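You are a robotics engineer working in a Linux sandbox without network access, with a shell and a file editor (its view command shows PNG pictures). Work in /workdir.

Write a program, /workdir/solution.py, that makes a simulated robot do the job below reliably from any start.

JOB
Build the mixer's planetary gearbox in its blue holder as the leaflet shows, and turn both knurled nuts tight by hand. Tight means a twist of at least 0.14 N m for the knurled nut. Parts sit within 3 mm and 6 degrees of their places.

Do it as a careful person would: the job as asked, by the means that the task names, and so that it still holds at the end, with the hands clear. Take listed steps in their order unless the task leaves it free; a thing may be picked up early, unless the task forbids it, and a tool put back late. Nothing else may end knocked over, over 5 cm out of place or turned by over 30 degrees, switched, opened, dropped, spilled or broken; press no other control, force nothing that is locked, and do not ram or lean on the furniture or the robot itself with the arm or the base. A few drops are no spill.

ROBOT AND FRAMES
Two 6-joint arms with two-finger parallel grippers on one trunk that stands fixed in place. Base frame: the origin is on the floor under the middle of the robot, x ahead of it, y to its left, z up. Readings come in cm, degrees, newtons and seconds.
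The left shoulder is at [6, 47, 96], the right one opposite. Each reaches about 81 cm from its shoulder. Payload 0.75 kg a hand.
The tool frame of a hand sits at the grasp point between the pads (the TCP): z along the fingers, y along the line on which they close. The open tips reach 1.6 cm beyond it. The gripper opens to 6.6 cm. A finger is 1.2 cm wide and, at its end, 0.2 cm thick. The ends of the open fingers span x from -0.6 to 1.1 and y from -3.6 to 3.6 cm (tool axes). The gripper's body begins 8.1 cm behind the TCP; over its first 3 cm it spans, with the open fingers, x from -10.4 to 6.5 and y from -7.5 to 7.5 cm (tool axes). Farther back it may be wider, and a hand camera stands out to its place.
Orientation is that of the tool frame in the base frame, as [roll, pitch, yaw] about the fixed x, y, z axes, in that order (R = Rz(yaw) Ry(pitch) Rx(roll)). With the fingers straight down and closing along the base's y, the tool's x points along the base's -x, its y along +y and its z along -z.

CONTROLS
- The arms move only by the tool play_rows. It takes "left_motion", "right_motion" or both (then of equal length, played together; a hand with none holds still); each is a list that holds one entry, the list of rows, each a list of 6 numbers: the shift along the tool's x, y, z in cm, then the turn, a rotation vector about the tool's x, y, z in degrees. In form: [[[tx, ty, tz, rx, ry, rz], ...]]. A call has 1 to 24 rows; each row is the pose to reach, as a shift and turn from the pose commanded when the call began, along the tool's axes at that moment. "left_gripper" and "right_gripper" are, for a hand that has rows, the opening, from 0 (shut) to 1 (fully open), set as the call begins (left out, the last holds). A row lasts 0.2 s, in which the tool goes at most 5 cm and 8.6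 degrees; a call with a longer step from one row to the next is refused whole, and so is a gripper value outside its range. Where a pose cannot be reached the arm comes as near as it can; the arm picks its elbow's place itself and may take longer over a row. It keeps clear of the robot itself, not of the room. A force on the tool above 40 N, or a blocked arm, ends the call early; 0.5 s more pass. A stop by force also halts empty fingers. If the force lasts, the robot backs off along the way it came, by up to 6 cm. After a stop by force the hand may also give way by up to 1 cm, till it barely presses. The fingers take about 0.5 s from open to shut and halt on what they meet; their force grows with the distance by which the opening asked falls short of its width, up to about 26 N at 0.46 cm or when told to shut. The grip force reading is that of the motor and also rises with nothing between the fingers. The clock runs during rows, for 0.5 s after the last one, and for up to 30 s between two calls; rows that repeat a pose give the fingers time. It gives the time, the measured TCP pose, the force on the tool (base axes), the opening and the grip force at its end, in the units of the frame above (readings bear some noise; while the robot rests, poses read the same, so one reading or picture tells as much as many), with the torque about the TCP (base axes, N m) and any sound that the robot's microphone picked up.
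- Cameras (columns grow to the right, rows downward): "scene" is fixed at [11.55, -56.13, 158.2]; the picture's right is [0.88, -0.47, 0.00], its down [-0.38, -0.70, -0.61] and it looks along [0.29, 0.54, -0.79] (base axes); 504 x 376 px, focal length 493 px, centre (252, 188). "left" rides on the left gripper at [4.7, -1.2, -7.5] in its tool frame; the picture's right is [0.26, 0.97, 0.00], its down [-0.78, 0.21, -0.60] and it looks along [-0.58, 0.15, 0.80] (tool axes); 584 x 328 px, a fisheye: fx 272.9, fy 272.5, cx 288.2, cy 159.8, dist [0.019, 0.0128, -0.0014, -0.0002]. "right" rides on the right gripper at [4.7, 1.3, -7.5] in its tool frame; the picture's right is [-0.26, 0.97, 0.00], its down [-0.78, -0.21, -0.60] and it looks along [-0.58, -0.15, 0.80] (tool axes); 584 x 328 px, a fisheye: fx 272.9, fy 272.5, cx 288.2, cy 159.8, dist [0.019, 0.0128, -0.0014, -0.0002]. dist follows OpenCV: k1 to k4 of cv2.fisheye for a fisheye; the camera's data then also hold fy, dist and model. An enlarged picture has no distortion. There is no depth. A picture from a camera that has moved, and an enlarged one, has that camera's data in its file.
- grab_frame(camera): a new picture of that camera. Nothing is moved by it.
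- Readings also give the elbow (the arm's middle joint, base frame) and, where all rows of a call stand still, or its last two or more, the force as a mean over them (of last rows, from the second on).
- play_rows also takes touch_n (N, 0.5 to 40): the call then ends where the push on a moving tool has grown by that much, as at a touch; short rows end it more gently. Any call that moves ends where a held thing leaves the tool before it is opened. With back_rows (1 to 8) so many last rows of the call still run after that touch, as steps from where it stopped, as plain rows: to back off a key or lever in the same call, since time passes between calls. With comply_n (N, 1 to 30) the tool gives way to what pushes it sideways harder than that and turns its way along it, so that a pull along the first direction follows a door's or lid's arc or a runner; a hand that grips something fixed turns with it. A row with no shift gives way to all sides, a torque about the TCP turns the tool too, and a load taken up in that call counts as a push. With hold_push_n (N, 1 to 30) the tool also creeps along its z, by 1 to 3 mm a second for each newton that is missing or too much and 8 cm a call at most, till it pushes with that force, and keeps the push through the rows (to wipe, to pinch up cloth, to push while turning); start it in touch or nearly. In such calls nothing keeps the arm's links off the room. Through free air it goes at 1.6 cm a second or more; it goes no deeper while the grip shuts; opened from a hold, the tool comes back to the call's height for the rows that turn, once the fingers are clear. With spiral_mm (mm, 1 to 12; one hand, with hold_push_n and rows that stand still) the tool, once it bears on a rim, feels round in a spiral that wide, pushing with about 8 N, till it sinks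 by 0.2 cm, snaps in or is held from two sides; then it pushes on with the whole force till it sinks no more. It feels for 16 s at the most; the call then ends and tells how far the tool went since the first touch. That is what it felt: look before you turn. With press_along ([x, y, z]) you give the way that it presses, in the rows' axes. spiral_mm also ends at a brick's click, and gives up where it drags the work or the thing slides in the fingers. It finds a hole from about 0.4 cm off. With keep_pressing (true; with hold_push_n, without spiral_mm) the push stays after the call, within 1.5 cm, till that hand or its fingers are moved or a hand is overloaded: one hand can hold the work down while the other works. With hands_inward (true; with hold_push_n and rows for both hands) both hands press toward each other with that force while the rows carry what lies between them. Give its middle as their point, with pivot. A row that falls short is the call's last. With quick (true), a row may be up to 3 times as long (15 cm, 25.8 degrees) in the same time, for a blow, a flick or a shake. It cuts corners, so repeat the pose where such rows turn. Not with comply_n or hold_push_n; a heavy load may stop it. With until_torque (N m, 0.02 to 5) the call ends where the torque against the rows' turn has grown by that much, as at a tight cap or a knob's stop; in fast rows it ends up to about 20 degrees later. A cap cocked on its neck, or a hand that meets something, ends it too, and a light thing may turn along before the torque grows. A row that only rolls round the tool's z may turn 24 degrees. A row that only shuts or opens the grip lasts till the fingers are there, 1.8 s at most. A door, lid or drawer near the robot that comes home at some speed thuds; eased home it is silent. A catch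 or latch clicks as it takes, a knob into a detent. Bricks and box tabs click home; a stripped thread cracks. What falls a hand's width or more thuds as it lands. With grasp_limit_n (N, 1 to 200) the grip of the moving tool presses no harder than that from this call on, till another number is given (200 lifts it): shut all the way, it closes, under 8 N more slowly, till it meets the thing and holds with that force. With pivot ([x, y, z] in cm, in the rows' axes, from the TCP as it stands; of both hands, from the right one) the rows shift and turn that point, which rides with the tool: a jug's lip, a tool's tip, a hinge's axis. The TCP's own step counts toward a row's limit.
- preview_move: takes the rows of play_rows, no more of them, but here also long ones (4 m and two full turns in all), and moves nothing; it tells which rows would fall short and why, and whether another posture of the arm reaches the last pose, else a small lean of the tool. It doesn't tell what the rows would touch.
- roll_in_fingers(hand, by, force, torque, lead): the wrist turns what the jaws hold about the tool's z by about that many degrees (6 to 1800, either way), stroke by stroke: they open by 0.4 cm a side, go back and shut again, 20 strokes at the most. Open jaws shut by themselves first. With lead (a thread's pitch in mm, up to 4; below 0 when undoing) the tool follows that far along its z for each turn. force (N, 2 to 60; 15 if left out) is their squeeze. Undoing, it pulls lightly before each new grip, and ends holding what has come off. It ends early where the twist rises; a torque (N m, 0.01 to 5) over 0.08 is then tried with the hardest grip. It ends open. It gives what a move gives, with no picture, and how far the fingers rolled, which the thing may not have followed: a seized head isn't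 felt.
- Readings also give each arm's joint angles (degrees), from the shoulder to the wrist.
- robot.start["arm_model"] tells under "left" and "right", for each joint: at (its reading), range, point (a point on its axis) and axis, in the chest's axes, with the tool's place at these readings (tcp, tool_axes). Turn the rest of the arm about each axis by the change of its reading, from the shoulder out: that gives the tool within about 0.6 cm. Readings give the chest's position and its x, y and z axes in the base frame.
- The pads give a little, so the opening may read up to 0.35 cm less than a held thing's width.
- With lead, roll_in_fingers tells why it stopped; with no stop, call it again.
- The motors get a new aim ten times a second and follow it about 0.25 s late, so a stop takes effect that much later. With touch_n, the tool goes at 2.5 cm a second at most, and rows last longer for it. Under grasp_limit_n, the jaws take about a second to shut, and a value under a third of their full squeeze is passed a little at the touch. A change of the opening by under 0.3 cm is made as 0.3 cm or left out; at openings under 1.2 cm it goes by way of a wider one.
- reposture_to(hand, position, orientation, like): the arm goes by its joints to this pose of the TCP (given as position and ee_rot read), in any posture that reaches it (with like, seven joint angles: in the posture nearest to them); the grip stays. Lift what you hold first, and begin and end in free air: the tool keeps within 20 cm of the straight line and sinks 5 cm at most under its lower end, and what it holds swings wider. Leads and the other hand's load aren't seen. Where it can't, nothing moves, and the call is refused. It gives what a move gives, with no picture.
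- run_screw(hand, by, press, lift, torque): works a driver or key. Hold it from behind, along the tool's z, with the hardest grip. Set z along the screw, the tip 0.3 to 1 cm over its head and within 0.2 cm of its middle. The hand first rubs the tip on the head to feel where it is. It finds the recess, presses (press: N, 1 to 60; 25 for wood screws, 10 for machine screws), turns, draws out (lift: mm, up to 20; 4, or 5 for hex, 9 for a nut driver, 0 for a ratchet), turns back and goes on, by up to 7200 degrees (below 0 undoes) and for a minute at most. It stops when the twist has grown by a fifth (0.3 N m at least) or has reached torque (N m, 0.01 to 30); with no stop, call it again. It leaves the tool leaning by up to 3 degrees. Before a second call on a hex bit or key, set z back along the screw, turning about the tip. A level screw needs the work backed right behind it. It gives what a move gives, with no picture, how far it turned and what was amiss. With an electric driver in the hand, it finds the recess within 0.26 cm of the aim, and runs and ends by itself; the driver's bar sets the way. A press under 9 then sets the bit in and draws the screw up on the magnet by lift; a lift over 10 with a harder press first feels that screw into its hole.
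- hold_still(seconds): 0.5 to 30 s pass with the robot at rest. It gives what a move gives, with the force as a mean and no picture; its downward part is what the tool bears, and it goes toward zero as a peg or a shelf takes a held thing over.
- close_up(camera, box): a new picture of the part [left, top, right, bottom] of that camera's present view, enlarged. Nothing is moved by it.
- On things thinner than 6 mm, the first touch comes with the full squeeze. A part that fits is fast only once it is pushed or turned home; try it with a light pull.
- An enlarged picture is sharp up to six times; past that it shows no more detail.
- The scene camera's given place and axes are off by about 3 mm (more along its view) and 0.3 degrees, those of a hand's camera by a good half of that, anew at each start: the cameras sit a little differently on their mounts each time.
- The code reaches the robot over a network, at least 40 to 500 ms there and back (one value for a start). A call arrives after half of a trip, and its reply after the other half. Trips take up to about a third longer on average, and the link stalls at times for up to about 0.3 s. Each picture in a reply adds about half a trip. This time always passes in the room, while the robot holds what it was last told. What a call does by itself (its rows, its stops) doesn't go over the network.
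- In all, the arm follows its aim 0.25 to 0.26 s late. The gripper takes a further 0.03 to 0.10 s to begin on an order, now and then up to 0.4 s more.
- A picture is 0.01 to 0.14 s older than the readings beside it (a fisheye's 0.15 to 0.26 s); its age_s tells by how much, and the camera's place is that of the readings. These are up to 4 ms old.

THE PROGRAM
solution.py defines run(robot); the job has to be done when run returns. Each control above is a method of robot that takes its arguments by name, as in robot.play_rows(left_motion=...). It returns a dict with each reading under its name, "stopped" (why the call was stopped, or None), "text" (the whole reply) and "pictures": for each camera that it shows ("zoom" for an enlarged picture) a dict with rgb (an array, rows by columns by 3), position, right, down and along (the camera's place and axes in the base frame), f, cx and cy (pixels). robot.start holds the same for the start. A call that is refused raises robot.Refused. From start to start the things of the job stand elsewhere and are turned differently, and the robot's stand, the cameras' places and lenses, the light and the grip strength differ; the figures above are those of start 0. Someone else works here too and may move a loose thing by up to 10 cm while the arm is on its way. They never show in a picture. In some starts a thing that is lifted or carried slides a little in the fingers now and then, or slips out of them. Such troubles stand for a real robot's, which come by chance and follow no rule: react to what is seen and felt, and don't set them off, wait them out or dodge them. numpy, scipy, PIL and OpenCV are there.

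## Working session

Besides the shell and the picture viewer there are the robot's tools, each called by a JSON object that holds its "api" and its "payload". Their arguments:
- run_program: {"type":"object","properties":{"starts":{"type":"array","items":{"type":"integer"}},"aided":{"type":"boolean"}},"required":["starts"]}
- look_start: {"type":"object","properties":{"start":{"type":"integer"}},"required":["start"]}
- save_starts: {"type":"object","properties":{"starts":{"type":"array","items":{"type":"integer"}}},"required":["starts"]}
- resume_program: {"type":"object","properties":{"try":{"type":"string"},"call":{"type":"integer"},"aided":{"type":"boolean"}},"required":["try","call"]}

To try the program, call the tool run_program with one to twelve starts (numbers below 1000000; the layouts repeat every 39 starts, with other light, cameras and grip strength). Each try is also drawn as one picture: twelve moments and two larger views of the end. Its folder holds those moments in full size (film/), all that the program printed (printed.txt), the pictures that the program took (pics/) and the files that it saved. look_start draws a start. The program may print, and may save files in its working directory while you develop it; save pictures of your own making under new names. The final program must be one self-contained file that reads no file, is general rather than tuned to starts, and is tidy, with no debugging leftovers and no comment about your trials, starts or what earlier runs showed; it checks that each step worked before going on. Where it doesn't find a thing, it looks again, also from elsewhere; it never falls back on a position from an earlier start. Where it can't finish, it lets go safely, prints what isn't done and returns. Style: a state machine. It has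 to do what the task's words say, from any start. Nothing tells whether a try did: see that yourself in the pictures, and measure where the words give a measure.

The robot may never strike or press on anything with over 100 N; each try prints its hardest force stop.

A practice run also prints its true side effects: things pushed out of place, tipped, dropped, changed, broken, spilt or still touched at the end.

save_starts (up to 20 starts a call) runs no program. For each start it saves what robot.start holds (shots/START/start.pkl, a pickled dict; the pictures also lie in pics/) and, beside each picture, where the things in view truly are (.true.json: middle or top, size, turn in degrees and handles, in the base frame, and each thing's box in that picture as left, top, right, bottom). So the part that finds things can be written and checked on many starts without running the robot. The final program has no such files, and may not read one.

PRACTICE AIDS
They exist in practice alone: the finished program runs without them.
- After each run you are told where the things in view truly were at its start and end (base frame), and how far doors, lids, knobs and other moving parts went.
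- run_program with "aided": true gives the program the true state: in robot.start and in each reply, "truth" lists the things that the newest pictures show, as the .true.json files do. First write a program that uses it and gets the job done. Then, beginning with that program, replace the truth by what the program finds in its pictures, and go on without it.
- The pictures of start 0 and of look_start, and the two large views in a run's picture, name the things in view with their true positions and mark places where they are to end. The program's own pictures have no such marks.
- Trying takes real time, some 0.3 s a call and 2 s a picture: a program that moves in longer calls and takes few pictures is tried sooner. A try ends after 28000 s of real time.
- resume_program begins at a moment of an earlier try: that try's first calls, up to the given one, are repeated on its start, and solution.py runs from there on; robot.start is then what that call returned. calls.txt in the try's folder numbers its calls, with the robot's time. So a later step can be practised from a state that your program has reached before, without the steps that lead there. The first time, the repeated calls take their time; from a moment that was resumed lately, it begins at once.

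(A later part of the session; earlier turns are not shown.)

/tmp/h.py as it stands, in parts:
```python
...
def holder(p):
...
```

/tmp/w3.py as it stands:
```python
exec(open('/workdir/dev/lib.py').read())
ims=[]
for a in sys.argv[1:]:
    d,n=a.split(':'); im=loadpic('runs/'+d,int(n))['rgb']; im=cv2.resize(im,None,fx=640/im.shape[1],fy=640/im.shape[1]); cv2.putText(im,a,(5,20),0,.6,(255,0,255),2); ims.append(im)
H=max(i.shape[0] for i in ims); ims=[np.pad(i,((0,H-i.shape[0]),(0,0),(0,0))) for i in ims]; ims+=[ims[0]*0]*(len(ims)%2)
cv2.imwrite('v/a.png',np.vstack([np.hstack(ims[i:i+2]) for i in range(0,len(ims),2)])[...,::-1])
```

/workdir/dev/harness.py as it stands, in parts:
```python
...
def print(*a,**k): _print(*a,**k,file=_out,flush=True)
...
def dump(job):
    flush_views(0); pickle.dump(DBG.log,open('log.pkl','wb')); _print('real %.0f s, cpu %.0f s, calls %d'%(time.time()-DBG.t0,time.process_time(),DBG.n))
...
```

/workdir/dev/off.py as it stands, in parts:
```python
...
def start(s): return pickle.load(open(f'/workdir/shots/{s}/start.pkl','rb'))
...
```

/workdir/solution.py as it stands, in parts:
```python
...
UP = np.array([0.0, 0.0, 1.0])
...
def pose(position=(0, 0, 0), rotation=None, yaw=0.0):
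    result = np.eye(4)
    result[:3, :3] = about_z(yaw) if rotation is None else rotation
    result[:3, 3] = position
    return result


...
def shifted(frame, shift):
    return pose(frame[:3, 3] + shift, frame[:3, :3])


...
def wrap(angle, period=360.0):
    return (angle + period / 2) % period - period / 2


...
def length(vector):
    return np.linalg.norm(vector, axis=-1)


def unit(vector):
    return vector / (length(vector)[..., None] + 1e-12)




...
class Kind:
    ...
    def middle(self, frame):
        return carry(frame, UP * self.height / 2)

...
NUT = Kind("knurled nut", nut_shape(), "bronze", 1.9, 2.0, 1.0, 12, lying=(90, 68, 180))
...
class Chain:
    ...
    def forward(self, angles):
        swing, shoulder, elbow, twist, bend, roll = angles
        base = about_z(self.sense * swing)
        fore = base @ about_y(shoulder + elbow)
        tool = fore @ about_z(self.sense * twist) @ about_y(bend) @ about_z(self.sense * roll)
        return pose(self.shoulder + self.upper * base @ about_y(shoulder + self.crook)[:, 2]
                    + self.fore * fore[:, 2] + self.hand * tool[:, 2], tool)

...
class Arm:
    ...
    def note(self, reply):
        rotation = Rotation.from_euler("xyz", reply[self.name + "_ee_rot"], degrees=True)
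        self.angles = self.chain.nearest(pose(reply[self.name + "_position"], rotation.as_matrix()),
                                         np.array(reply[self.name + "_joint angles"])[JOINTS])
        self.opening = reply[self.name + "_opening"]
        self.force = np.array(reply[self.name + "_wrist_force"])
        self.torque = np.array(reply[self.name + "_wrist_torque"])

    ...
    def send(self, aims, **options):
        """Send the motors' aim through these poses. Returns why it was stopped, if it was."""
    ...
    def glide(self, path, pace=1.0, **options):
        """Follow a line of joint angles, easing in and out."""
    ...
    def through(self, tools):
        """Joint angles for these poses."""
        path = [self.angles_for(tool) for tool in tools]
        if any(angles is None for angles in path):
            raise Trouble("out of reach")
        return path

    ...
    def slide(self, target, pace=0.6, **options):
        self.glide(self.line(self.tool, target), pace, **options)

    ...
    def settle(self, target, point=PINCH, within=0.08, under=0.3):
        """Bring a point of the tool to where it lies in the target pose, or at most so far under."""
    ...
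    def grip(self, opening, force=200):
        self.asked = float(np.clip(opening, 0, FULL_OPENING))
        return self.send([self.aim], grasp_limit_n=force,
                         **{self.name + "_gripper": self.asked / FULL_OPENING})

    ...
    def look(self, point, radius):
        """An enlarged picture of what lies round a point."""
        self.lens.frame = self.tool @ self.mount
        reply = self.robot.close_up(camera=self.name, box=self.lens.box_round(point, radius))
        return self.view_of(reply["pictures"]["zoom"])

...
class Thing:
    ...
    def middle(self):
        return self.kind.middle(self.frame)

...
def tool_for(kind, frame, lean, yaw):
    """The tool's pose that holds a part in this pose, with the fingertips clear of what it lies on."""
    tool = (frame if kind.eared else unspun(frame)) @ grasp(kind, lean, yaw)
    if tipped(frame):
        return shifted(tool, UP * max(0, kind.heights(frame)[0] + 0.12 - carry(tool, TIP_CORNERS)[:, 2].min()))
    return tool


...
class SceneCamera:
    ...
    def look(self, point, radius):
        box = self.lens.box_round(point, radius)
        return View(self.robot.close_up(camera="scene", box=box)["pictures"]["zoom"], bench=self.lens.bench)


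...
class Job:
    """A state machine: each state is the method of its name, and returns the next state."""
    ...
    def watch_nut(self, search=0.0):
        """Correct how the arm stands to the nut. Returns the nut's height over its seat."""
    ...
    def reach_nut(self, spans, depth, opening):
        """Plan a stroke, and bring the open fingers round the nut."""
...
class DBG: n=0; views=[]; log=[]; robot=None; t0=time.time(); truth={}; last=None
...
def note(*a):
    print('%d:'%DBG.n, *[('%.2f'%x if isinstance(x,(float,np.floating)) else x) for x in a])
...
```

```bash
cd /workdir; grep -E "stroke|truth|tight|==" runs/038_start1/notes.txt | sed -E 's/ +/ /g' | cut -c1-135 | awk 'NR<=70' | tail -52; ls dev; 
```

```text
 1440 truth [45.2, -1.1, 84.4] [83.4, 85.3] yaw -140.0 tilt 0
1100: stroke 1440 200 [0.11 0.01 0.1 ] [-10.1 -13.5 0.8] 1.85 [ 0.1 -0.05 0.02 0.18 -0.07 -0.53] [ 0.16 -0.15 0. ]
1104: stroke 1560 200 [0.06 0.03 0.08] [ -9.9 -12.8 2.4] 1.89 [ 0.06 -0.06 -0.06 0.09 -0.05 -0.46] [ 0.11 -0.13 0. ]
1108: stroke 1680 200 [0.23 0.02 0.07] [ -8.5 -11.7 0.8] 1.89 [ 0.03 0.05 -0.11 -0.09 0.18 -0.05] [ 0.08 -0.1 0. ]
1112: stroke 1800 200 [ 0.21 -0.02 0.09] [ -9.5 -12.9 1. ] 1.85 [ 0.02 0.01 0.12 -0.06 -0.13 -0.01] [ 0.06 -0.12 0. ]
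1116: stroke 1920 200 [ 0.16 -0.01 0.1 ] [ -9. -13.5 0.1] 1.89 [-0.04 0.02 0.01 0.05 -0.15 -0.17] [ 0.05 -0.13 0. ]
 2040 truth [45.2, -1.1, 84.2] [83.3, 85.2] yaw -20.0 tilt 0
 2040 truth [45.2, -1.1, 84.2] [83.3, 85.2] yaw -20.0 tilt 0
1124: strokes right -25 290 40
 2040 truth [45.2, -1.1, 84.2] [83.3, 85.2] yaw -20.0 tilt 0
 2040 truth [45.2, -1.1, 84.2] [83.3, 85.2] yaw -20.0 tilt 0
1142: stroke 2040 0 [-0.08 0.18 0.04] [ 9.4 7.4 -2.3] 2.76 [-0.01 0.07 -0.22 0.02 -0.04 -0.12] [0. 0. 0.]
1145: stroke 2040 0 [-0.08 0.17 0.03] [ 5.7 6.6 -1.9] 2.76 [-0.02 0.14 -0.15 0.13 -0.08 -0.31] [0. 0. 0.]
1147: stroke 2040 0 [-0.1 0.2 0.01] [ 8.1 8.1 -2.1] 2.76 [-0.03 0.09 -0.21 0.03 0.26 -0.11] [0. 0. 0.]
1150: stroke 2040 200 [-0.04 0.14 0.08] [ 8.6 8.4 -4. ] 1.89 [-0.06 0.06 0.02 -0.09 -0.08 -0.16] [0. 0. 0.]
1154: stroke 2080 200 [-0.13 0.27 0.07] [ 9.8 8.1 -3. ] 1.85 [-0.02 0.03 0.06 -0.11 -0.08 0.03] [ 0.03 -0.03 0. ]
1158: stroke 2120 200 [-0.11 0.18 0.09] [ 9.7 8.7 -4.1] 1.85 [-0.05 0.03 0.11 0.01 0.17 -0.25] [ 0.03 -0.03 0. ]
1162: stroke 2160 200 [-0.05 0.17 0.15] [ 8.4 8.4 -4.8] 1.85 [-0.14 0.07 -0.09 0.11 0.42 -0.14] [ 0.03 -0.03 0. ]
1166: stroke 2200 200 [-0.02 0.21 0.13] [ 8.5 7.3 -3.2] 1.85 [-0.14 0.17 0.02 0.14 -0.08 -0.31] [ 0.03 -0.03 0. ]
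1170: stroke 2240 200 [-0.12 0.18 0.17] [ 9.2 8.2 -2.6] 1.85 [-0.12 0.2 -0.04 0.08 0.05 -0.28] [ 0.03 -0.03 0. ]
 2280 truth [45.2, -1.1, 84.2] [83.2, 85.1] yaw 168.0 tilt 0
1177: stroke 2280 200 [-0.09 0.19 0.08] [ 9.8 9. -3.8] 1.89 [-0.15 0.08 0.11 0.28 -0.18 -0.35] [ 0.03 -0.03 0. ]
1181: stroke 2320 200 [-0.05 0.2 0.11] [ 9.9 8.6 -3.5] 1.89 [-0.15 0.12 -0.1 0.12 0.28 -0.02] [ 0.03 -0.03 0. ]
1185: stroke 2360 200 [-0.05 0.16 0.15] [11.5 10.2 -3.5] 1.82 [-0.08 -0.09 -0.22 -0.46 0.64 -0.4 ] [ 0.03 -0.03 0. ]
1189: stroke 2400 200 [-0.05 0.18 0.14] [ 9.4 9.8 -2.8] 1.82 [-0.15 -0.1 -0.15 0.14 0.28 -0.4 ] [ 0.03 -0.03 0. ]
1193: stroke 2440 200 [-0.1 0.16 0.11] [ 9.6 8.9 -3.7] 1.89 [-0.11 0.25 0.02 -0.03 0.15 -0.11] [ 0.03 -0.03 0. ]
1199: stroke 2480 200 [-0.1 0.18 0.13] [ 9. 7.4 -2.5] 1.89 [-0.14 0.13 -0.05 -0.02 0.15 -0.2 ] [ 0.03 -0.03 0. ]
 2520 truth [45.2, -1.1, 84.2] [83.2, 85.1] yaw 163.0 tilt 0
1206: stroke 2520 200 [-0.05 0.2 0.15] [ 9.5 8.3 -1.5] 1.89 [-0.17 0.05 0.03 -0.03 0.14 -0.3 ] [ 0.03 -0.03 0. ]
1211: stroke 2560 200 [-0.02 0.14 0.12] [10.4 10.8 -2.1] 1.82 [-0.09 -0.1 -0.23 -0.11 0.56 -0.06] [ 0.03 -0.03 0. ]
1216: stroke 2600 200 [-0.05 0.11 0.13] [ 9.2 9.4 -3.1] 1.89 [-0.12 0.13 0.02 0.27 0.02 -0.68] [ 0.03 -0.03 0. ]
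1220: stroke 2640 200 [-0.04 0.19 0.17] [10.6 9.2 -3.4] 1.89 [-0.12 0.13 0.01 0. 0.23 -0.37] [ 0.03 -0.03 0. ]
1225: stroke 2680 200 [-0.08 0.2 0.16] [10.5 9.5 -3.3] 1.89 [-0.09 0.25 0.07 0.23 0.31 -0.1 ] [ 0.03 -0.03 0. ]
1229: stroke 2720 200 [-0.03 0.1 0.11] [10.7 9.9 -2.7] 1.82 [-0.15 -0.1 -0.23 -0.46 0.43 -0.28] [ 0.03 -0.03 0. ]
 2760 truth [45.2, -1.1, 84.2] [83.2, 85.1] yaw 160.0 tilt 0
1236: stroke 2760 200 [-0.07 0.23 0.16] [10.7 7.4 -3.3] 1.89 [-0.11 0.18 -0.03 0.05 0.23 -0.14] [ 0.03 -0.03 0. ]
1241: stroke 2800 200 [-0.08 0.21 0.17] [ 9.5 8.2 -3.3] 1.89 [-0.17 0.05 0.05 -0.03 0.27 -0.33] [ 0.03 -0.03 0. ]
1246: stroke 2840 200 [-0.07 0.22 0.19] [ 9.1 6.4 -1.8] 1.89 [-0.11 0.15 -0.04 0.07 0.23 -0.43] [ 0.03 -0.03 0. ]
1248: tight 0.03 [0.12 0.1 0.14 0.08 0.12 0.11 0.08 0.1 0.12 0.09 0.1 0.14 0.13 0.08 0.13 0.14 0.16]
 2880 truth [45.2, -1.1, 84.2] [83.2, 85.1] yaw 158.0 tilt 0
1252: == knurled nut right -10 240 150 0.26 [ 48.24 -14.26 74.95] 0.00
1306: strokes right 0 10 120
 0 truth [45.1, -7.9, 84.7] [83.7, 85.6] yaw 180.0 tilt 0
 0 truth [45.1, -7.9, 84.7] [83.7, 85.6] yaw 180.0 tilt 0
1321: stroke 0 12 [ 0.02 -0.08 0.05] [ 6.5 6.6 -5.7] 1.93 [-0.01 0.04 0.1 -0.16 0.31 -0.39] [0. 0. 0.]
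1325: stroke 120 200 [-0.12 0.24 0.08] [11.6 10.7 -2.4] 1.89 [-0.07 -0.11 0.11 -0.12 0.19 -0.16] [ 0.01 -0.02 0. ]
 240 truth [45.0, -8.0, 84.6] [83.7, 85.6] yaw -58.0 tilt 0
1331: stroke 240 200 [-0.12 -0.06 0.06] [ 6.8 6.1 -3. ] 1.85 [ 0.08 -0.02 0.01 -0.17 -0.03 -0.23] [0.04 0.03 0. ]
1335: stroke 360 200 [-0.12 -0.04 0.06] [ 9.5 7.8 -3.9] 1.89 [-0.09 0.05 0.01 0.08 0.08 -0.02] [0.01 0.04 0. ]
1339: stroke 480 200 [ 0.16 -0.15 0.01] [ 1.5 2.2 -7.2] 1.85 [ 0.04 -0.18 -0.02 -0.17 0.29 -0.14] [0.05 0.02 0. ]
1344: stroke 600 200 [-0.17 0.19 0.01] [ 9.7 9.6 -2.4] 1.85 [ 0.04 -0.03 0.21 0.09 -0.14 -0.02] [0.03 0.11 0. ]
1348: stroke 720 200 [ 0. -0.19 0.03] [ 0.4 0. -4.9] 1.85 [-0.08 0.11 -0.15 -0.05 0.03 -0.02] [0.01 0.12 0. ]
base.py
e1.py
e2.py
e3.py
e4.py
e5.py
ed.py
harness.py
lib.py
n0.py
n1.py
n2.py
n3.py
n4.py
n5.py
n6.py
off.py
plot.py
t1.py
t2.py
t3.py
t4.py
t5.py
```

```bash
cd /workdir; for f in n1 n2 n3 n4 n5 n6; do echo "--- $f"; head -30 dev/$f.py | cut -c1-200; done 2>/dev/null | head -120; ls -d runs/03[1-9]*; 
```

```text
--- n1
def nut_truth(job,tag):
    for x in DBG.last or []:
        if x['name']=='knurled nut' and x['centre'][2]>78: print('   ',tag,'truth',x['centre'],x['foot_top_z'],'yaw',x['yaw'],'tilt',x['tilt'],{k:v for k,v in x.items() if k not in('name','centre','fo
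def arc(costs,lean):
    best=[]
    for y0 in range(0,360,10):
        run=list(itertools.takewhile(lambda y:(lean,y%360) in costs,range(y0,y0-200,-10)))
        if len(run)>len(best): best=run
    return best
def run(robot):
    DBG.robot=robot=Proxy(robot); job=restore()
    try:
        world=job.world; step=job.step; seat=job.seat(step); best=None
        for arm in job.arms:
            arm.correction=np.eye(4)
            costs=stances(world,arm,NUT,seat,3.0,2,None)
            for thing in [t for t in world.things if t.kind is NUT]:
                picks=stances(world,arm,NUT,thing.frame,3.6,5,thing)
                for lean in (-30,):
                    a=arc(costs,lean); p=[(c,y) for (l,y),c in picks.items() if l==lean]
                    if p and a and (best is None or len(a)>len(best[0])): best=(a,Plan(arm,thing,shifted(seat,UP*.6),lean,min(p)[1],a[1],0,step))
        yaws,job.plan=best; plan=job.plan; arm=plan.arm; yaws=yaws[1:-1]; note('arc',yaws)
        job.pick()
        target=lambda h: job.carrying_to(job.seat(step),h)
        def watch(search=0.):
            job.check_grip(job.sight_gearbox(seat[:3,3]+UP*.8,search)); miss=arm.miss(target(0),job.grip[:3,3]); note('seen',miss); 
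            v=arm.look(seat[:3,3]+UP*2.2,1.2); nut_truth(job,'')
        arm.correction=np.eye(4); job.go(arm,target(2.6),1.4); watch(1.)
        arm.settle(target(1.4),job.grip[:3,3],.12); watch()
        job.lower(target,step); watch()
--- n2

def run(robot):
    DBG.robot=robot=Proxy(robot); job=restore()
    try:
        world=job.world; step=job.step; seat=job.seat(step); best=None; nut=job.plan.thing
        job.let_go(shifted(seat,UP*.62)); nut.fitted=True; job.built.append(nut)
        for arm in job.arms:
            arm.correction=np.eye(4)
            costs=stances(world,arm,NUT,seat,3.2,3,nut)
            for lean in (-35,-30,-25,25,30,35):
                a=arc(costs,lean)[:14]; note(arm.name,lean,len(a))
                if best is None or len(a)>len(best[0]): best=(a,arm,lean)
        yaws,arm,lean=best; first,last=yaws[0]-5,yaws[-1]+5; note(arm.name,lean,first,last)
        nut.frame=pose(nut.frame[:3,3],yaw=yaw_of(seat)); base=yaw_of(seat)
        tool=lambda yaw,h=0.: shifted(pose(nut.frame[:3,3],yaw=base)@grasp(NUT,lean,yaw),UP*(h+.1))
        job.go(arm,tool(first,3)); job.sight_gearbox(seat[:3,3]+UP,1.)
        arm.grip(3.4); arm.slide(tool(first,.5),.3)
        def sweep(a,b,pace,**k): arm.glide([arm.angles_for(tool(y)) for y in np.linspace(a,b,16)[1:]],pace,**k)
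        def measure():
            view=arm.look(nut.middle,2.6); others=[(*b,.02) for b in world.bodies(nut)]
            m,f=fit_part(view,NUT,nut.frame,standing_spread(NUT,.15,.3),others,.3); note('nut',m,f[:3,3]-seat[:3,3]); arm.look(nut.middle+UP*.9,1); nut_truth(job,'')
        for k in range(34):
            if k%4==0:
                job.sight_gearbox(seat[:3,3]+UP); measure()
            n=DBG.n; m0=arm.miss(tool(first),PINCH); arm.settle(tool(first),within=.2,under=.2); n=DBG.n-n
            arm.grip(0,10); o=arm.opening; t0=arm.torque[2]; m1=arm.miss(tool(first),PINCH)
            sweep(first,last,1.); note('stroke',k,m0[:3],n,m1[:3],o,'end',arm.miss(tool(last),PINCH)[[0,1,2,5]],'F',arm.force,'T',t0,arm.torque[2],arm.opening)
            arm.grip(3.4); sweep(last,first,1.)
            nut.frame[2,3]=max(seat[2,3],nut.frame[2,3]-.08*(first-last)/360)
            if k%4==3: checkpoint(job)
--- n3
def run(robot):
    DBG.robot=robot=Proxy(robot); job=restore()
    try:
        world=job.world; seat=job.seat(STEPS[16]); nut=job.built[-1]; arm=job.arm; lean,first,last=30,185,65; base=yaw_of(seat)
        tool=lambda yaw,h=0.: shifted(pose(seat[:3,3],yaw=base)@grasp(NUT,lean,yaw),UP*(h+.15))
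        def sweep(a,b,pace,h=0,**k):
            try: arm.glide([arm.angles_for(tool(y,h)) for y in np.linspace(a,b,16)[1:]],pace,**k)
            except Trouble as t: return str(t)
        def now(): return a0+wrap(yaw_of(arm.tool@inverse(tool(0)))-a0)
        a0=125
        def truth():
            arm.look(nut.middle+UP*.9,1); nut_truth(job,''); 
            for x in DBG.last:
                if x['name']=='gearbox end cover': print('      cover',x['centre'],x['yaw'],x['tilt'])
        job.sight_gearbox(seat[:3,3]+UP); stops=0
        for k in range(9):
            arm.approach(arm.miss(tool(first),PINCH),PINCH)
            arm.grip(0); t0=arm.torque[2]; m1=arm.miss(tool(first),PINCH)
            s=sweep(first,last,1.,until_torque=.08); y=now(); note('stroke',k,m1[:3],arm.opening,'at',y,arm.miss(tool(y),PINCH)[:3],'T',t0,arm.torque[2],s)
            truth(); arm.grip(3.3); sweep(y,first,1.)
            stops+=s is not None and y>first-40
            if stops>1: break
        checkpoint(job)
        sweep(first,140,1.); job.sight_gearbox(seat[:3,3]+UP); note('heading',base+140)
        for limit in (.15,.2,.3,5):
            arm.settle(tool(140),within=.2,under=.2); arm.grip(0); t0=arm.torque[2]
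            s=sweep(140,115,.3,until_torque=limit); y=now(); note('tight',limit,arm.opening,'at',y,arm.miss(tool(y),PINCH)[:3],'T',t0,arm.torque[2],s)
            truth(); arm.grip(3.3); sweep(y,140,.6); truth()
        arm.slide(shifted(arm.tool,UP*5),.3); truth()
    except Exception: traceback.print_exc()
--- n4
def run(robot):
    DBG.robot=robot=Proxy(robot); job=restore()
    try:
        world=job.world; arm=job.arm; arm.slide(shifted(arm.tool,UP*5),.3)
        step=job.step; seat=job.seat(step); arm=job.arms[1]; arm.correction=np.eye(4)
        thing=[t for t in world.things if t.kind is NUT and not t.fitted][0]
        job.plan=plan_transfer(world,[arm],thing,shifted(seat,UP*.6),3); job.plan.step=step
        job.pick()
        target=lambda h: job.carrying_to(job.seat(step),h)
        def truth():
            arm.look(seat[:3,3]+UP*2,1); nut_truth(job,''); 
            for x in DBG.last:
                if x['name']=='gearbox end cover': print('      cover',x['centre'],x['yaw'],x['tilt'])
        def watch(search=0.):
            job.check_grip(job.sight_gearbox(seat[:3,3]+UP*.8,search)); miss=arm.miss(target(0),job.grip[:3,3]); note('seen',miss)
        arm.correction=np.eye(4); job.go(arm,target(2.6),1.4); watch(1.)
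        arm.settle(target(1.4),job.grip[:3,3],.12); watch()
        job.lower(target,step); watch(); truth()
        job.let_go(shifted(seat,UP*.62)); thing.fitted=True; job.built.append(thing); truth()
        tool=lambda h: pose(seat[:3,3]+UP*(h+1.6),about_z(0)@DOWN)
        job.go(arm,tool(4)); job.sight_gearbox(seat[:3,3]+UP,1.); arm.grip(3.2); arm.slide(tool(1.9),.3); job.sight_gearbox(seat[:3,3]+UP)
        arm.settle(tool(1.45),np.array([0,0,1.]),.1,.1); truth(); checkpoint(job)
        for k in range(4):
            r=robot.roll_in_fingers(hand='right',by=1500,lead=0.8,torque=0.2 if k<3 else .4); arm.note(r); arm.aim=arm.chain.forward(arm.angles)
            note({a:b for a,b in r.items() if not a.startswith(('left','chest','text','pict','truth'))}); truth()
    except Exception: traceback.print_exc()
runs/031_start1
runs/032_start1
runs/033_start1
runs/034_start1
runs/035_start1
runs/036_start1
runs/037_start1
runs/038_start1
runs/039_start1
```

```bash
cd /workdir; for r in 032 033 034 035 036 037 039; do echo "--- $r"; grep -vE "gearbox|turned|cover" runs/${r}_start1/notes.txt | sed -E 's/ +/ /g' | grep -E "tight|truth|roll|!!|stroke|test|T " | cut -c1-190 | tail -13; done
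```

```text
--- 032
--- 033
 truth [45.2, -1.2, 84.3] [83.3, 85.2] yaw 3.0 tilt 0 {}
1229: !! roll_in_fingers ['fingers rolled: 113.0', 'strokes: 3', 'stopped: the grip shut on nothing']
1229: {'stopped': 'the grip shut on nothing', 'time_s': 1839.0, 'right_position': [46.66, -10.16, 85.83], 'right_ee_rot': [-176.2, -1.9, 130.6], 'right_wrist_force': [0.0, -0.1, -1.4], 'righ
 truth [45.0, -7.9, 84.6] [83.6, 85.5] yaw -138.0 tilt 0 {}
 truth [45.2, -1.1, 84.3] [83.3, 85.2] yaw 3.0 tilt 0 {}
1231: !! roll_in_fingers ['fingers rolled: 0.0', 'strokes: 0', 'stopped: the jaws are shut, and hold nothing']
1231: {'stopped': 'the jaws are shut, and hold nothing', 'time_s': 1841.1, 'right_position': [46.66, -10.16, 85.83], 'right_ee_rot': [-176.2, -1.9, 130.6], 'right_wrist_force': [0.7, 0.0, -0
 truth [45.0, -7.9, 84.6] [83.6, 85.5] yaw -138.0 tilt 0 {}
 truth [45.2, -1.1, 84.3] [83.3, 85.2] yaw 3.0 tilt 0 {}
1233: !! roll_in_fingers ['fingers rolled: 0.0', 'strokes: 0', 'stopped: the jaws are shut, and hold nothing']
1233: {'stopped': 'the jaws are shut, and hold nothing', 'time_s': 1843.3, 'right_position': [46.65, -10.17, 85.83], 'right_ee_rot': [-176.2, -1.9, 130.6], 'right_wrist_force': [0.2, -0.5, 0
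 truth [45.0, -7.9, 84.6] [83.6, 85.5] yaw -138.0 tilt 0 {}
 truth [45.2, -1.1, 84.3] [83.3, 85.2] yaw 3.0 tilt 0 {}
--- 034
1124: !! play_rows ['stopped in row 13 (left hand): the torque grew by the amount asked; the commanded pose is now the measured one']
1124: stroke 0 127.35 STOP
1130: stroke 1 65.50 None
 truth [45.2, -1.1, 84.2] [83.2, 85.1] yaw 124.0 tilt 0 {}
 truth [45.2, -1.1, 84.2] [83.2, 85.1] yaw 58.0 tilt 0 {}
 truth [45.2, -1.1, 84.2] [83.2, 85.1] yaw 58.0 tilt 0 {}
 truth [45.2, -1.1, 84.2] [83.2, 85.1] yaw 52.0 tilt 0 {}
--- 035
 truth [45.2, -1.1, 84.2] [83.2, 85.1] yaw 55.0 tilt 0 {}
 truth [45.2, -1.1, 84.2] [83.2, 85.1] yaw 53.0 tilt 0 {}
 truth [45.2, -1.1, 84.2] [83.2, 85.1] yaw 51.0 tilt 0 {}
 truth [45.2, -1.1, 84.2] [83.2, 85.1] yaw 49.0 tilt 0 {}
--- 036
1364: stroke 1200 [ 0.25 -0.19 0.04] [-8. -9.6 -0.1] 1.85 [-0.04 0.11 0.13 0.04 -0.15 0.02]
1368: stroke 1320 [ 0.18 -0.01 0.06] [ -9.4 -10.2 0.9] 1.89 [-0.12 0.11 0. 0.17 -0.16 -0.35]
 truth [45.2, -7.9, 84.4] [83.4, 85.3] yaw -150.0 tilt 0 {}
 truth [45.0, -1.1, 84.2] [83.2, 85.1] yaw 162.0 tilt 0 {}
1375: stroke 1440 [ 0.21 -0.08 0.02] [ -9.8 -10.9 1.8] 1.89 [-0.01 -0.04 -0.1 0.1 -0.05 -0.06]
1379: stroke 1560 [ 0.15 -0.07 0.05] [-8.2 -9.1 0.6] 1.85 [ 0.1 -0.03 -0.01 -0.04 0.27 -0.33]
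1383: stroke 1680 [ 0.16 -0.02 0.03] [-8.7 -8.4 0.1] 1.89 [ 0.12 -0.1 0.06 0.03 0.06 -0.4 ]
1387: stroke 1800 [ 0.11 -0.14 0.04] [-7.8 -7.4 0.8] 1.89 [ 0.18 -0.07 -0. -0.18 -0.01 -0.53]
1391: stroke 1920 [ 0.1 -0.05 0.06] [-9.1 -8.9 1.1] 1.85 [ 0.06 -0.09 -0.03 0.2 -0.07 -0.25]
 truth [45.2, -7.8, 84.2] [83.3, 85.2] yaw -30.0 tilt 0 {}
 truth [45.0, -1.1, 84.2] [83.2, 85.1] yaw 162.0 tilt 0 {}
1400: stroke 2040 [ 0.23 -0.11 0.11] [-10. -8.6 -0.2] 1.85 [ 0.13 -0. -0.02 0.39 0.03 -0.89]
1404: !! play_rows ['stopped in row 21 (right hand): the held thing left the tool; the commanded pose is now the measured one']
--- 037
 truth [47.6, -14.9, 74.9] [74.0, 75.9] yaw -88.0 tilt 0
 truth [45.1, -1.0, 84.7] [83.7, 85.6] yaw -143.0 tilt 1
 truth [47.6, -14.9, 74.9] [74.0, 75.9] yaw -88.0 tilt 0
 truth [45.0, -1.0, 84.8] [83.8, 85.8] yaw -140.0 tilt 4
--- 039
1396: strokes right -25 290 40
 3520 truth [45.0, -1.1, 84.2] [83.2, 85.1] yaw 154.0 tilt 0
 3520 truth [45.0, -1.1, 84.2] [83.2, 85.1] yaw 154.0 tilt 0
1413: stroke 3520 0 [-0.1 0.19 0.05] [ 8.9 6.9 -1.5] 2.76 [-0.18 0.02 -0.21 0.07 -0.06 -0.17] [0. 0. 0.]
1415: stroke 3520 0 [-0.13 0.14 0.07] [ 8.1 7.4 -2.2] 2.76 [ 0.05 -0.09 -0.17 -0.14 0.02 0.1 ] [0. 0. 0.]
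1418: stroke 3520 200 [-0.03 0.13 0.22] [ 9.2 7.5 -4.6] 1.85 [-0.35 0.17 0.07 0.28 0.35 -0.68] [0. 0. 0.]
1422: stroke 3560 200 [ 0.06 -0.02 0.12] [ 7.2 5.5 -4.7] 1.85 [-0.26 0.36 0.07 0.28 0.35 -0.49] [0. 0. 0.]
1426: stroke 3600 200 [-0.07 0.16 0.22] [10.6 9.8 -4.1] 1.85 [-0.36 0.12 -0.05 0.09 0.43 -0.48] [0. 0. 0.]
1432: stroke 3640 200 [ 0.1 -0.1 0.11] [ 3.6 2.9 -2.8] 1.85 [-0.31 0.23 0.03 0.23 0.27 -0.42] [0. 0. 0.]
RESULT right -25 0.45 0 290 0.05/-0.02(2.76) 0.07/0.02(2.76) 0.22/0.17(1.85) 0.12/0.12(1.85) 0.22/0.16(1.85) 0.11/0.14(1.85)
1436: strokes right -10 290 40
 3680 truth [45.2, -1.1, 84.2] [83.2, 85.1] yaw 151.0 tilt 0
RESULT -10 0.45 0 the nut is not where it should be on its stud
```

```bash
cd /workdir; cat > /tmp/tw.py <<'E'
import pickle,glob,re,sys,numpy as np
from scipy.spatial.transform import Rotation as R
np.set_printoptions(precision=2,suppress=True,linewidth=250)
S=[]
for d in sorted(glob.glob('runs/047*')+glob.glob('runs/048*')+glob.glob('runs/051*')):
    N=open(d+'/notes.txt').read().split('\n')
    if not any(': tight' in l for l in N): continue
    L=pickle.load(open(d+'/log.pkl','rb')); C={l['n']:l for l in L if 'name' in l}; D={l['drive']:l for l in L if 'drive' in l}
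    cur=None
    for l in N:
        m=re.match(r'(\d+): strokes (\w+) (\S+) (\S+) (\S+)',l)
        if m: cur=dict(d=d[5:],arm=m.group(2),lean=int(m.group(3)),first=int(m.group(4)),rows=[],n0=int(m.group(1)))
        m=re.match(r'(\d+): stroke (\d+) (\d+)',l)
        if m:
            n=int(m.group(1)); r=C[n]['r']; a=cur['arm']; z=R.from_euler('xyz',r[a+'_ee_rot'],degrees=True).as_matrix()
            T=np.array(r[a+'_wrist_torque']); cur['rows'].append((n,int(m.group(3)),-T@z[:,2],T[2],D[n]['lead'][5],r[a+'_finger_force'],r[a+'_opening'],*(z.T@r[a+'_wrist_force'])))
        if ': tight' in l: cur['rows']=np.array(cur['rows']); S.append(cur)
pickle.dump(S,open('/tmp/tw.pkl','wb'))
A=np.vstack([s['rows']*[1,1,1,1,1 if s['arm']=='left' else 1,1,1,1,1,1] for s in S]); print(np.polyfit(A[:,4],A[:,2],1),np.corrcoef(A[:,4],A[:,2])[0,1],np.corrcoef(A[:,4],A[:,3])[0,1])
for s in S:
    r=s['rows']; i=r[:,1]==0
    print(s['d'],s['arm'][0],s['lean'],'F%.1f'%r[~i,5].mean(),'idle %.2f %.2f'%(r[i,2].mean(),r[i,4].mean()),(100*(r[~i,2]-r[i,2].mean())).round().astype(int)[2:20].tolist())
E
python3 /tmp/tw.py
```

```text
[-0.01  0.08] -0.07645694217813447 -0.1530089118809552
047_start88 r -20 F32.7 idle -0.02 0.09 [10, 10, 12, 12, 16, 15]
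047_start88 l 30 F33.0 idle 0.01 -0.44 [3, 5, 4, 4, 3, 2, 7]
047_start89 r -15 F31.0 idle -0.02 0.24 [10, 17, 13, 12, 12, 13]
047_start89 l -15 F31.0 idle 0.01 -0.18 [3, 18, 16, 18, 15]
047_start90 r -5 F33.0 idle 0.01 0.32 [5, 7, 7, 17, 17, 26, 28, 26, 26, 32]
047_start90 l -5 F32.9 idle 0.00 -0.40 [3, 7, 13, 25, 19, 17, 21, 23]
047_start91 l -25 F33.0 idle -0.01 -0.19 [7, 16, 10, 13, 10, 11, 13]
047_start91 r -25 F33.1 idle -0.03 0.32 [12, 10, 26, 23, 22]
047_start96 l -20 F32.9 idle -0.00 -0.56 [4, 11, 13, 10, 17, 10, 10]
047_start96 l -5 F33.0 idle 0.01 -0.35 [-3, 6, 17, 20, 23, 25, 20]
048_start117 r -15 F33.1 idle 0.00 0.17 [4, 9, 19, 18, 20, 18, 14]
048_start117 r -30 F32.9 idle -0.02 0.22 [8, 5, 19, 17, 18, 15, 19]
048_start172 l -10 F29.2 idle 0.01 -0.24 [-3, 0, 11, 10, 7, 6, 8]
048_start172 l 0 F29.0 idle -0.01 -0.22 [8, 10, 16, 21, 18, 20, 19, 20]
048_start84 r -10 F25.0 idle 0.00 0.28 [7, 15, 12, 17, 20, 16, 17]
048_start84 r 0 F25.1 idle 0.02 0.27 [2, 6, 12, 12, 17, 14, 12, 13, 11, 9, 10, 6, 11, 9, 8, 7, 9, 6]
048_start87 r -5 F30.9 idle 0.01 0.14 [-7, 4, 13, 16, 12, 12, 12, 10, 8, 7, 6, 7, 6, 7, 3, 5, 2, 5]
048_start87 l -5 F31.2 idle -0.00 -0.22 [-1, 7, 10, 18, 13, 17, 14, 19, 20]
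048_start93 l -15 F32.9 idle 0.00 -0.64 [2, 10, 19, 25, 22]
048_start93 l -10 F33.1 idle 0.01 -0.55 [1, 2, 14, 18, 21, 15, 21, 21, 22]
051_start118 r 15 F31.0 idle 0.00 0.14 [-2, 3, 8, 16, 10, 14, 20, 13]
051_start118 r 0 F31.1 idle -0.01 -0.02 [2, 13, 21, 18, 23, 27]
051_start119 l -5 F27.0 idle 0.01 0.01 [1, 3, 3, 19, 11, 12, 16, 15, 13, 15]
051_start119 r -10 F26.9 idle 0.00 0.19 [-4, 10, 13, 11, 19, 19, 17, 15]
051_start120 l -10 F33.2 idle 0.01 -0.55 [2, -3, -3, 0, 0, 0, 4, 13, 19, 20, 14, 16, 12, 13]
051_start120 l 0 F33.0 idle -0.00 -0.42 [5, 7, 12, 25, 16, 20, 17, 11]
051_start121 l -10 F32.0 idle 0.01 -0.56 [-4, 1, 10, 17, 25, 22, 28, 19, 20]
051_start121 l 0 F32.0 idle -0.03 -0.50 [6, 13, 21, 30, 30]
051_start122 r -5 F26.0 idle 0.01 0.08 [-1, -1, 6, 11, 8, 9, 6, 10, 9, 6, 9, 3, 0, 7, 3, 6, 5, 8]
051_start122 l -5 F26.0 idle -0.01 -0.01 [5, 10, 14, 12, 9, 8, 8, 8, 9, 14, 9, 11, 14, 14, 11, 14, 16, 15]
051_start129 r -10 F33.0 idle -0.02 0.38 [5, 6, 9, 13, 13, 16, 15, 11, 13, 12, 10, 7, 8, 11, 8, 8, 12, 7]
051_start129 l -5 F32.9 idle -0.01 -0.42 [6, 9, 19, 27, 24, 19, 25]
051_start46 r -15 F21.2 idle -0.01 0.16 [8, 13, 14, 18, 16, 10, 7]
051_start46 l -15 F21.0 idle -0.00 -0.58 [8, 13, 9, 10, 10, 12, 15, 12, 11, 12, 14, 14, 13, 15, 14, 18]
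```

```bash
cd /workdir; ls runs/051_start129/state* | tail -3; ls runs/051_start46/state* | tail -3; cat > dev/n7.py <<'E'
# experiments on the slip torque, measured by the nut's true yaw
class X: yaw=None; total=0
def true_yaw(job,expect=0):
    arm=job.arm; mid=NUT.middle(job.rest); out=unit((mid-job.world.holder[:3,3])*(1,1,0))
    for k in (2.0,2.8,1.2):
        v=arm.look(mid+out*k+UP*.5,0.5)
        xs=[x for x in DBG.last or [] if x['name']=='knurled nut' and length(np.array(x['centre'][:2])-mid[:2])<1.5]
        if xs:
            y=xs[0]['yaw']
            if X.yaw is not None: X.total+=expect+wrap(X.yaw-y-expect)
            X.yaw=y; return X.total
    return float('nan')
_screw=Job.screw
_turn=Job.turn_nut
def _t(job,force=200):
    if X.yaw is None: true_yaw(job); note('YAW0',X.yaw); X.t0=job.turned
    return _turn(job,force)
Job.turn_nut=_t
def session(job,label,lean=None,first=None,depth=.45,dx=0,err=(0,0),force=200,span=30,pace=1.,n=6,undo=2,each=False):
    arm,st=job.arm,job.stroke; lean=st.lean if lean is None else lean; first=st.first if first is None else first
    def tool(share,h=0,plain=False):
        t=tool_for(NUT,job.rest,lean,first-share*span)
        if plain: return shifted(t,UP*(h-.45))
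        return shifted(t@pose((dx,0,0)),UP*(h-depth)+np.r_[err,0])
    def play(a,b,p=1.,**k): arm.glide(arm.through(tool(s,**k) for s in np.linspace(a,b,16)[1:]),p)
    def roll(): return -arm.torque@arm.chain.forward(arm.angles)[:3,2]
    try:
        arm.slide(tool(1,1.0),.4); job.watch_nut(); arm.settle(tool(1,plain=True),under=.2)
        for k in range(undo):
            arm.settle(tool(1,plain=True),within=.15,under=.2); arm.grip(0); play(1,0,plain=True); arm.grip(2.8)
            if k<undo-1: play(0,1,plain=True)
        y0=true_yaw(job,-25*undo); out=[]
        arm.settle(tool(0),within=.15,under=.2); play(0,1,pace); i0,z0=roll(),arm.torque[2]; play(1,0)
        for k in range(n):
            arm.settle(tool(0),within=.15,under=.2); arm.grip(0,force); play(0,1,pace)
            s='%.2f/%.2f'%(roll()-i0,arm.torque[2]-z0); o=arm.opening; F=DBG.log[-2]['r'][arm.name+'_finger_force'] if 'r' in DBG.log[-2] else -1
            arm.grip(2.8); play(1,0)
            if each or k==n-1 or k==n-3: s+='@%.0f'%true_yaw(job,10)
            out.append(s)
        print('RES',label,arm.name,lean,first,'F',F,'op',o,'from %.0f'%y0,*out)
    except Trouble as t:
        print('RES',label,'trouble',t); arm.send([arm.aim]); arm.grip(2.8)
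def _tight(job):
    note('run down',true_yaw(job,job.turned-X.t0),job.turned)
    job.reach_nut([30],.45,2.8); st=job.stroke
    session(job,'plain',undo=0,n=12,each=True)
    for f in (5,10,15): session(job,'force %d'%f,force=f,undo=3 if f==5 else 1,n=5,each=True)
    session(job,'plain',undo=1,each=True)
    for dx in (-.4,.4): session(job,'dx %.1f'%dx,dx=dx)
    for d in (0.1,.7): session(job,'depth %.2f'%d,depth=d)
    session(job,'slow',pace=.3)
    for e in ((.2,0),(-.2,0),(0,.2),(0,-.2)): session(job,'err %s'%(e,),err=e)
    for lean in (-25,0,15): session(job,'lean',lean=lean)
    session(job,'plain')
    raise Stop
Job.tighten=_tight
E
cat > mk2 <<'E'
#!/bin/sh
# mk2 "run:call run:call" modules : resumes from whichever checkpoint matches the start's time
cd /workdir; RS="$1"; shift; ./mk "$@"; python3 - >> solution.py <<P
import glob,base64,pickle
d={}
for rc in '$RS'.split():
    r,c=rc.split(':'); f=glob.glob('runs/%s/state_%04d.pkl'%(r,int(c)))[0]
    L=pickle.load(open('runs/%s/log.pkl'%r,'rb')); x=[l for l in L if 'name' in l and l['n']<=int(c) and 'left_position' in l['r']][-1]['r']
    d[x['time_s']]=base64.b64encode(open(f,'rb').read())
print('RESUMES=%r'%d)
print('''_run=run
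def run(robot):
    global RESUME
    t=robot.start.get('time_s') or robot.hold_still(seconds=.5)['time_s']
    RESUME=RESUMES[min(RESUMES,key=lambda k:abs(k-t))]; _run(robot)''')
P
[ -n "$U" ] && echo "UPTO=$U" >> solution.py; python3 -m py_compile solution.py
E
chmod +x mk2; grep -n "T 16\|T 15" runs/051_start129/notes.txt runs/051_start46/notes.txt; tail -3 runs/051_start129/calls.txt; python3 - <<'E'
import pickle
for r in ('051_start129','051_start46'):
    L=pickle.load(open('/workdir/runs/%s/log.pkl'%r,'rb')); print([ (l['n'],list(l['r'].keys())[:4]) for l in L if l.get('name')=='close_up'][-1])
E
```

```text
runs/051_start129/state_0831.pkl
runs/051_start129/state_0890.pkl
runs/051_start129/state_1151.pkl
runs/051_start46/state_0897.pkl
runs/051_start46/state_0949.pkl
runs/051_start46/state_1176.pkl
runs/051_start129/notes.txt:497:831: T 15 1206
runs/051_start129/notes.txt:520:890: T 16 1282
runs/051_start46/notes.txt:551:897: T 15 1321
runs/051_start46/notes.txt:574:949: T 16 1390
1361 2342.5 s close_up
1362 2343.1 s close_up
1363 2348.5 s play_rows
(1362, ['stopped', '5.42 times; it has an f, cx and cy of its own', 'truth'])
(1449, ['stopped', '5.63 times; it has an f, cx and cy of its own', 'truth'])
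```

```bash
cd /workdir; ./mk2 "051_start129:890 051_start46:949" harness n0 t1 n7
```

```text
(no output)
```

{"api": "resume_program", "payload": {"try": "051_start129", "call": 890, "aided": true}}

```text
start 129: the program ran to its end; ended at 3012 s after 1150 calls; force stops 0; side effects: none; picture: runs/054_start129/film.png
truly, at the start (base frame, cm): gearbox housing middle [36.1, 11.7, 77.8], turned -115.0 degrees; large ball bearing middle [28.0, 12.4, 74.4], turned 34.0 degrees; output carrier middle [39.9, -27.6, 77.0], turned -53.0 degrees; black planet carrier middle [49.6, -18.8, 77.3], turned -90.0 degrees; motor pinion middle [33.8, -17.7, 75.9], turned -142.0 degrees; steel planet gear middle [37.4, -21.0, 74.6], turned -165.0 degrees; steel planet gear middle [28.1, -10.2, 74.6], turned 73.0 degrees; steel planet gear middle [30.4, -21.4, 74.6], turned -84.0 degrees; steel planet gear middle [32.3, -30.0, 74.6], turned -70.0 degrees; bronze planet gear middle [43.6, -10.1, 74.5], turned -159.0 degrees; bronze planet gear middle [38.5, -10.3, 74.5], turned -142.0 degrees; bronze planet gear middle [33.0, -9.7, 74.5], turned -96.0 degrees; tall black ring gear middle [32.0, 25.7, 75.0], turned 40.0 degrees; short bronze ring gear middle [54.6, 24.2, 74.7], turned 8.0 degrees; gearbox end cover middle [45.7, 33.8, 74.8], turned -93.0 degrees; small ball bearing middle [34.7, -0.1, 74.4], turned 29.0 degrees
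truly, at the end (base frame, cm): gearbox housing middle [45.1, 0.5, 80.2], turned 88.0 degrees; large ball bearing middle [45.1, 0.5, 78.5], turned 129.0 degrees; output carrier middle [45.1, 0.5, 77.8], turned -172.0 degrees; motor pinion middle [45.1, 0.5, 83.3], turned -31.0 degrees; steel planet gear middle [45.4, -1.0, 80.3], turned 72.0 degrees; steel planet gear middle [46.6, 0.7, 80.3], turned 77.0 degrees; steel planet gear middle [43.7, 0.3, 80.3], turned 88.0 degrees; steel planet gear middle [44.9, 2.0, 80.3], turned 136.0 degrees; bronze planet gear middle [43.6, 0.2, 81.9], turned 112.0 degrees; bronze planet gear middle [46.0, -0.7, 81.9], turned 95.0 degrees; bronze planet gear middle [45.5, 1.9, 81.9], turned -118.0 degrees; tall black ring gear middle [45.1, 0.5, 80.0], turned 87.0 degrees; short bronze ring gear middle [45.1, 0.5, 81.7], turned -93.0 degrees; gearbox end cover middle [45.1, 0.5, 83.2], turned 87.0 degrees; small ball bearing middle [45.1, 0.5, 83.7], turned 80.0 degrees; knurled nut middle [35.4, -4.6, 74.9], turned -109.0 degrees
built 16 []
real 3246 s, cpu 45 s, calls 2040
```

```bash
cd /workdir; grep -E "RES|YAW0|run down|strokes|Error" runs/054_start129/notes.txt | cut -c1-260; tail -3 runs/054_start129/printed.txt
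```

```text
934: strokes right 15 110 120
951: YAW0 None
958: YAW0 None
967: YAW0 None
974: YAW0 None
981: YAW0 None
988: YAW0 None
995: YAW0 None
1004: YAW0 None
1011: YAW0 None
1018: YAW0 None
1025: YAW0 None
1032: YAW0 None
1041: YAW0 None
1048: YAW0 None
1055: YAW0 None
1062: YAW0 None
1069: YAW0 None
1082: run down nan 2040
1082: strokes right -5 280 30
RES plain trouble the arm is far from its place
RES force 5 right -5 280 F 5.3 op 1.91 from nan -0.02/-0.03@nan -0.04/-0.04@nan -0.01/-0.02@nan -0.04/-0.05@nan -0.05/-0.05@nan
RES force 10 right -5 280 F 7.6 op 1.91 from nan 0.04/0.05@nan 0.03/0.03@nan 0.06/0.06@nan 0.07/0.07@nan 0.06/0.06@nan
RES force 15 right -5 280 F 12.7 op 1.91 from nan 0.10/0.09@nan 0.12/0.11@nan 0.12/0.11@nan 0.11/0.10@nan 0.12/0.11@nan
RES plain right -5 280 F 33.1 op 1.85 from nan 0.12/0.12@nan 0.13/0.13@nan 0.11/0.12@nan 0.10/0.10@nan 0.06/0.06@nan 0.10/0.10@nan
RES dx -0.4 right -5 280 F 32.3 op 1.82 from nan 0.15/0.15 0.15/0.15 0.07/0.06 0.21/0.22@nan 0.23/0.22 0.20/0.20@nan
RES dx 0.4 right -5 280 F 33.2 op 1.85 from nan 0.15/0.15 0.15/0.16 0.04/0.05 0.09/0.09@nan 0.14/0.15 0.09/0.09@nan
RES depth 0.10 right -5 280 F 32.9 op 1.85 from nan 0.17/0.17 0.16/0.16 0.18/0.18 0.13/0.13@nan 0.13/0.13 0.18/0.18@nan
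RES depth 0.70 right -5 280 F 32.9 op 1.85 from nan 0.06/0.06 0.13/0.12 0.15/0.15 0.12/0.13@nan 0.14/0.14 0.11/0.11@nan
RES slow right -5 280 F 33.0 op 1.85 from nan 0.16/0.18 0.20/0.20 0.17/0.17 0.18/0.20@nan 0.16/0.18 0.11/0.13@nan
RES err (0.2, 0) right -5 280 F 33.0 op 1.85 from nan 0.11/0.13 0.14/0.14 0.12/0.14 0.14/0.14@nan 0.16/0.16 0.19/0.19@nan
RES err (-0.2, 0) right -5 280 F 32.8 op 1.85 from nan 0.12/0.13 0.17/0.17 0.16/0.16 0.17/0.17@nan 0.17/0.17 0.13/0.13@nan
RES err (0, 0.2) right -5 280 F 32.7 op 1.85 from nan 0.12/0.12 0.16/0.17 0.18/0.17 0.13/0.13@nan 0.11/0.10 0.12/0.13@nan
RES err (0, -0.2) right -5 280 F 32.8 op 1.85 from nan 0.12/0.13 0.17/0.17 0.21/0.21 0.15/0.15@nan 0.16/0.16 0.15/0.15@nan
RES lean right -25 280 F 33.1 op 1.85 from nan 0.07/0.10 0.09/0.09 0.07/0.08 0.08/0.12@nan 0.08/0.12 0.02/0.06@nan
RES lean trouble out of reach
RES lean trouble out of reach
RES plain right -5 280 F 33.1 op 1.85 from nan 0.14/0.14 0.15/0.15 0.09/0.09 0.11/0.11@nan 0.12/0.11 0.15/0.15@nan
built 16 []
real 3246 s, cpu 45 s, calls 2040
```

```bash
cd /workdir; python3 - <<'E'
import pickle,collections,glob,json
L=pickle.load(open('/workdir/runs/054_start129/log.pkl','rb'))
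c=collections.Counter()
for l in L:
    if l.get('name')=='close_up':
        t=l['r'].get('truth') or []; c[len(t),sum(x['name']=='knurled nut' for x in t)]+=1
print(c)
for l in [l for l in L if l.get('name')=='close_up' and l['n']>1200][:4]: print(l['n'],l['args'],[x['name'][:7] for x in l['r']['truth']])
E
ls runs/054_start129/pics | tail -4; ls runs/054_start129 | grep -v dbg | head; f=$(ls runs/054_start129/pics/*true* 2>/dev/null | tail -1); echo $f; [ -n "$f" ] && python3 -c "
import json,sys; d=json.load(open('$f')); print(len(d)); print([x['name'] for x in d]); print(d[-1])"; grep close_up runs/054_start129/calls.txt | awk '$1>1200' | head -8
```

```text
Counter({(16, 0): 290})
1202 {'camera': 'right', 'box': [240.0752746000263, 119.74085468516199, 337.40860793335963, 217.0741880184953]} ['gearbox', 'large b', 'output ', 'black p', 'motor p', 'steel p', 'steel p', 'steel p', 'steel p', 'bronze ', 'bronze ', 'bronze ', 'tall bl', 'short b', 'gearbox', 'small b']
1203 {'camera': 'right', 'box': [240.36129354744432, 136.36536583505762, 337.69462688077766, 233.69869916839093]} ['gearbox', 'large b', 'output ', 'black p', 'motor p', 'steel p', 'steel p', 'steel p', 'steel p', 'bronze ', 'bronze ', 'bronze ', 'tall bl', 'short b', 'gearbox', 'small b']
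1204 {'camera': 'right', 'box': [236.80130178018348, 101.14648521914907, 334.1346351135168, 198.47981855248239]} ['gearbox', 'large b', 'output ', 'black p', 'motor p', 'steel p', 'steel p', 'steel p', 'steel p', 'bronze ', 'bronze ', 'bronze ', 'tall bl', 'short b', 'gearbox', 'small b']
1209 {'camera': 'right', 'box': [238.0588329058438, 120.62682755348919, 335.39216623917713, 217.9601608868225]} ['gearbox', 'large b', 'output ', 'black p', 'motor p', 'steel p', 'steel p', 'steel p', 'steel p', 'bronze ', 'bronze ', 'bronze ', 'tall bl', 'short b', 'gearbox', 'small b']
997_zoom.json
997_zoom.png
998_zoom.json
998_zoom.png
calls.txt
film
film.png
log.pkl
notes.txt
pics
printed.txt
solution.py

1202 1857.2 s close_up
1203 1857.4 s close_up
1204 1857.6 s close_up
1209 1866.0 s close_up
1210 1866.2 s close_up
1211 1866.4 s close_up
1216 1874.4 s close_up
1217 1874.6 s close_up
```

```bash
cd /workdir; python3 /tmp/w3.py 054_start129:1202 054_start129:1203 054_start129:1204 054_start129:1209; python3 - <<'E'
import pickle,collections
for r in ('038_start1','034_start1'):
    L=pickle.load(open('/workdir/runs/%s/log.pkl'%r,'rb'))
    l=[l for l in L if l.get('name')=='close_up'][-1]; print(r,l['n'],l['args'],[x['name'][:9] for x in l['r']['truth']])
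E
```

```text
038_start1 1466 {'camera': 'right', 'box': [244.72118316488942, 50.03864911621047, 342.05451649822277, 147.3719824495438]} ['gearbox h', 'motor pin', 'tall blac', 'short bro', 'gearbox e', 'small bal', 'knurled n', 'knurled n', 'mixer gea', 'shaft rac', 'hammer no', 'orange ri', 'cracked b', 'yellow sc', 'grey grip', 'bronze st']
034_start1 1211 {'camera': 'left', 'box': [243.58816314787774, 68.71716688081202, 340.9214964812111, 166.05050021414536]} ['gearbox h', 'motor pin', 'tall blac', 'short bro', 'gearbox e', 'small bal', 'knurled n', 'knurled n', 'mixer gea', 'shaft rac', 'black end', 'motor cyl', 'bronze en']
```

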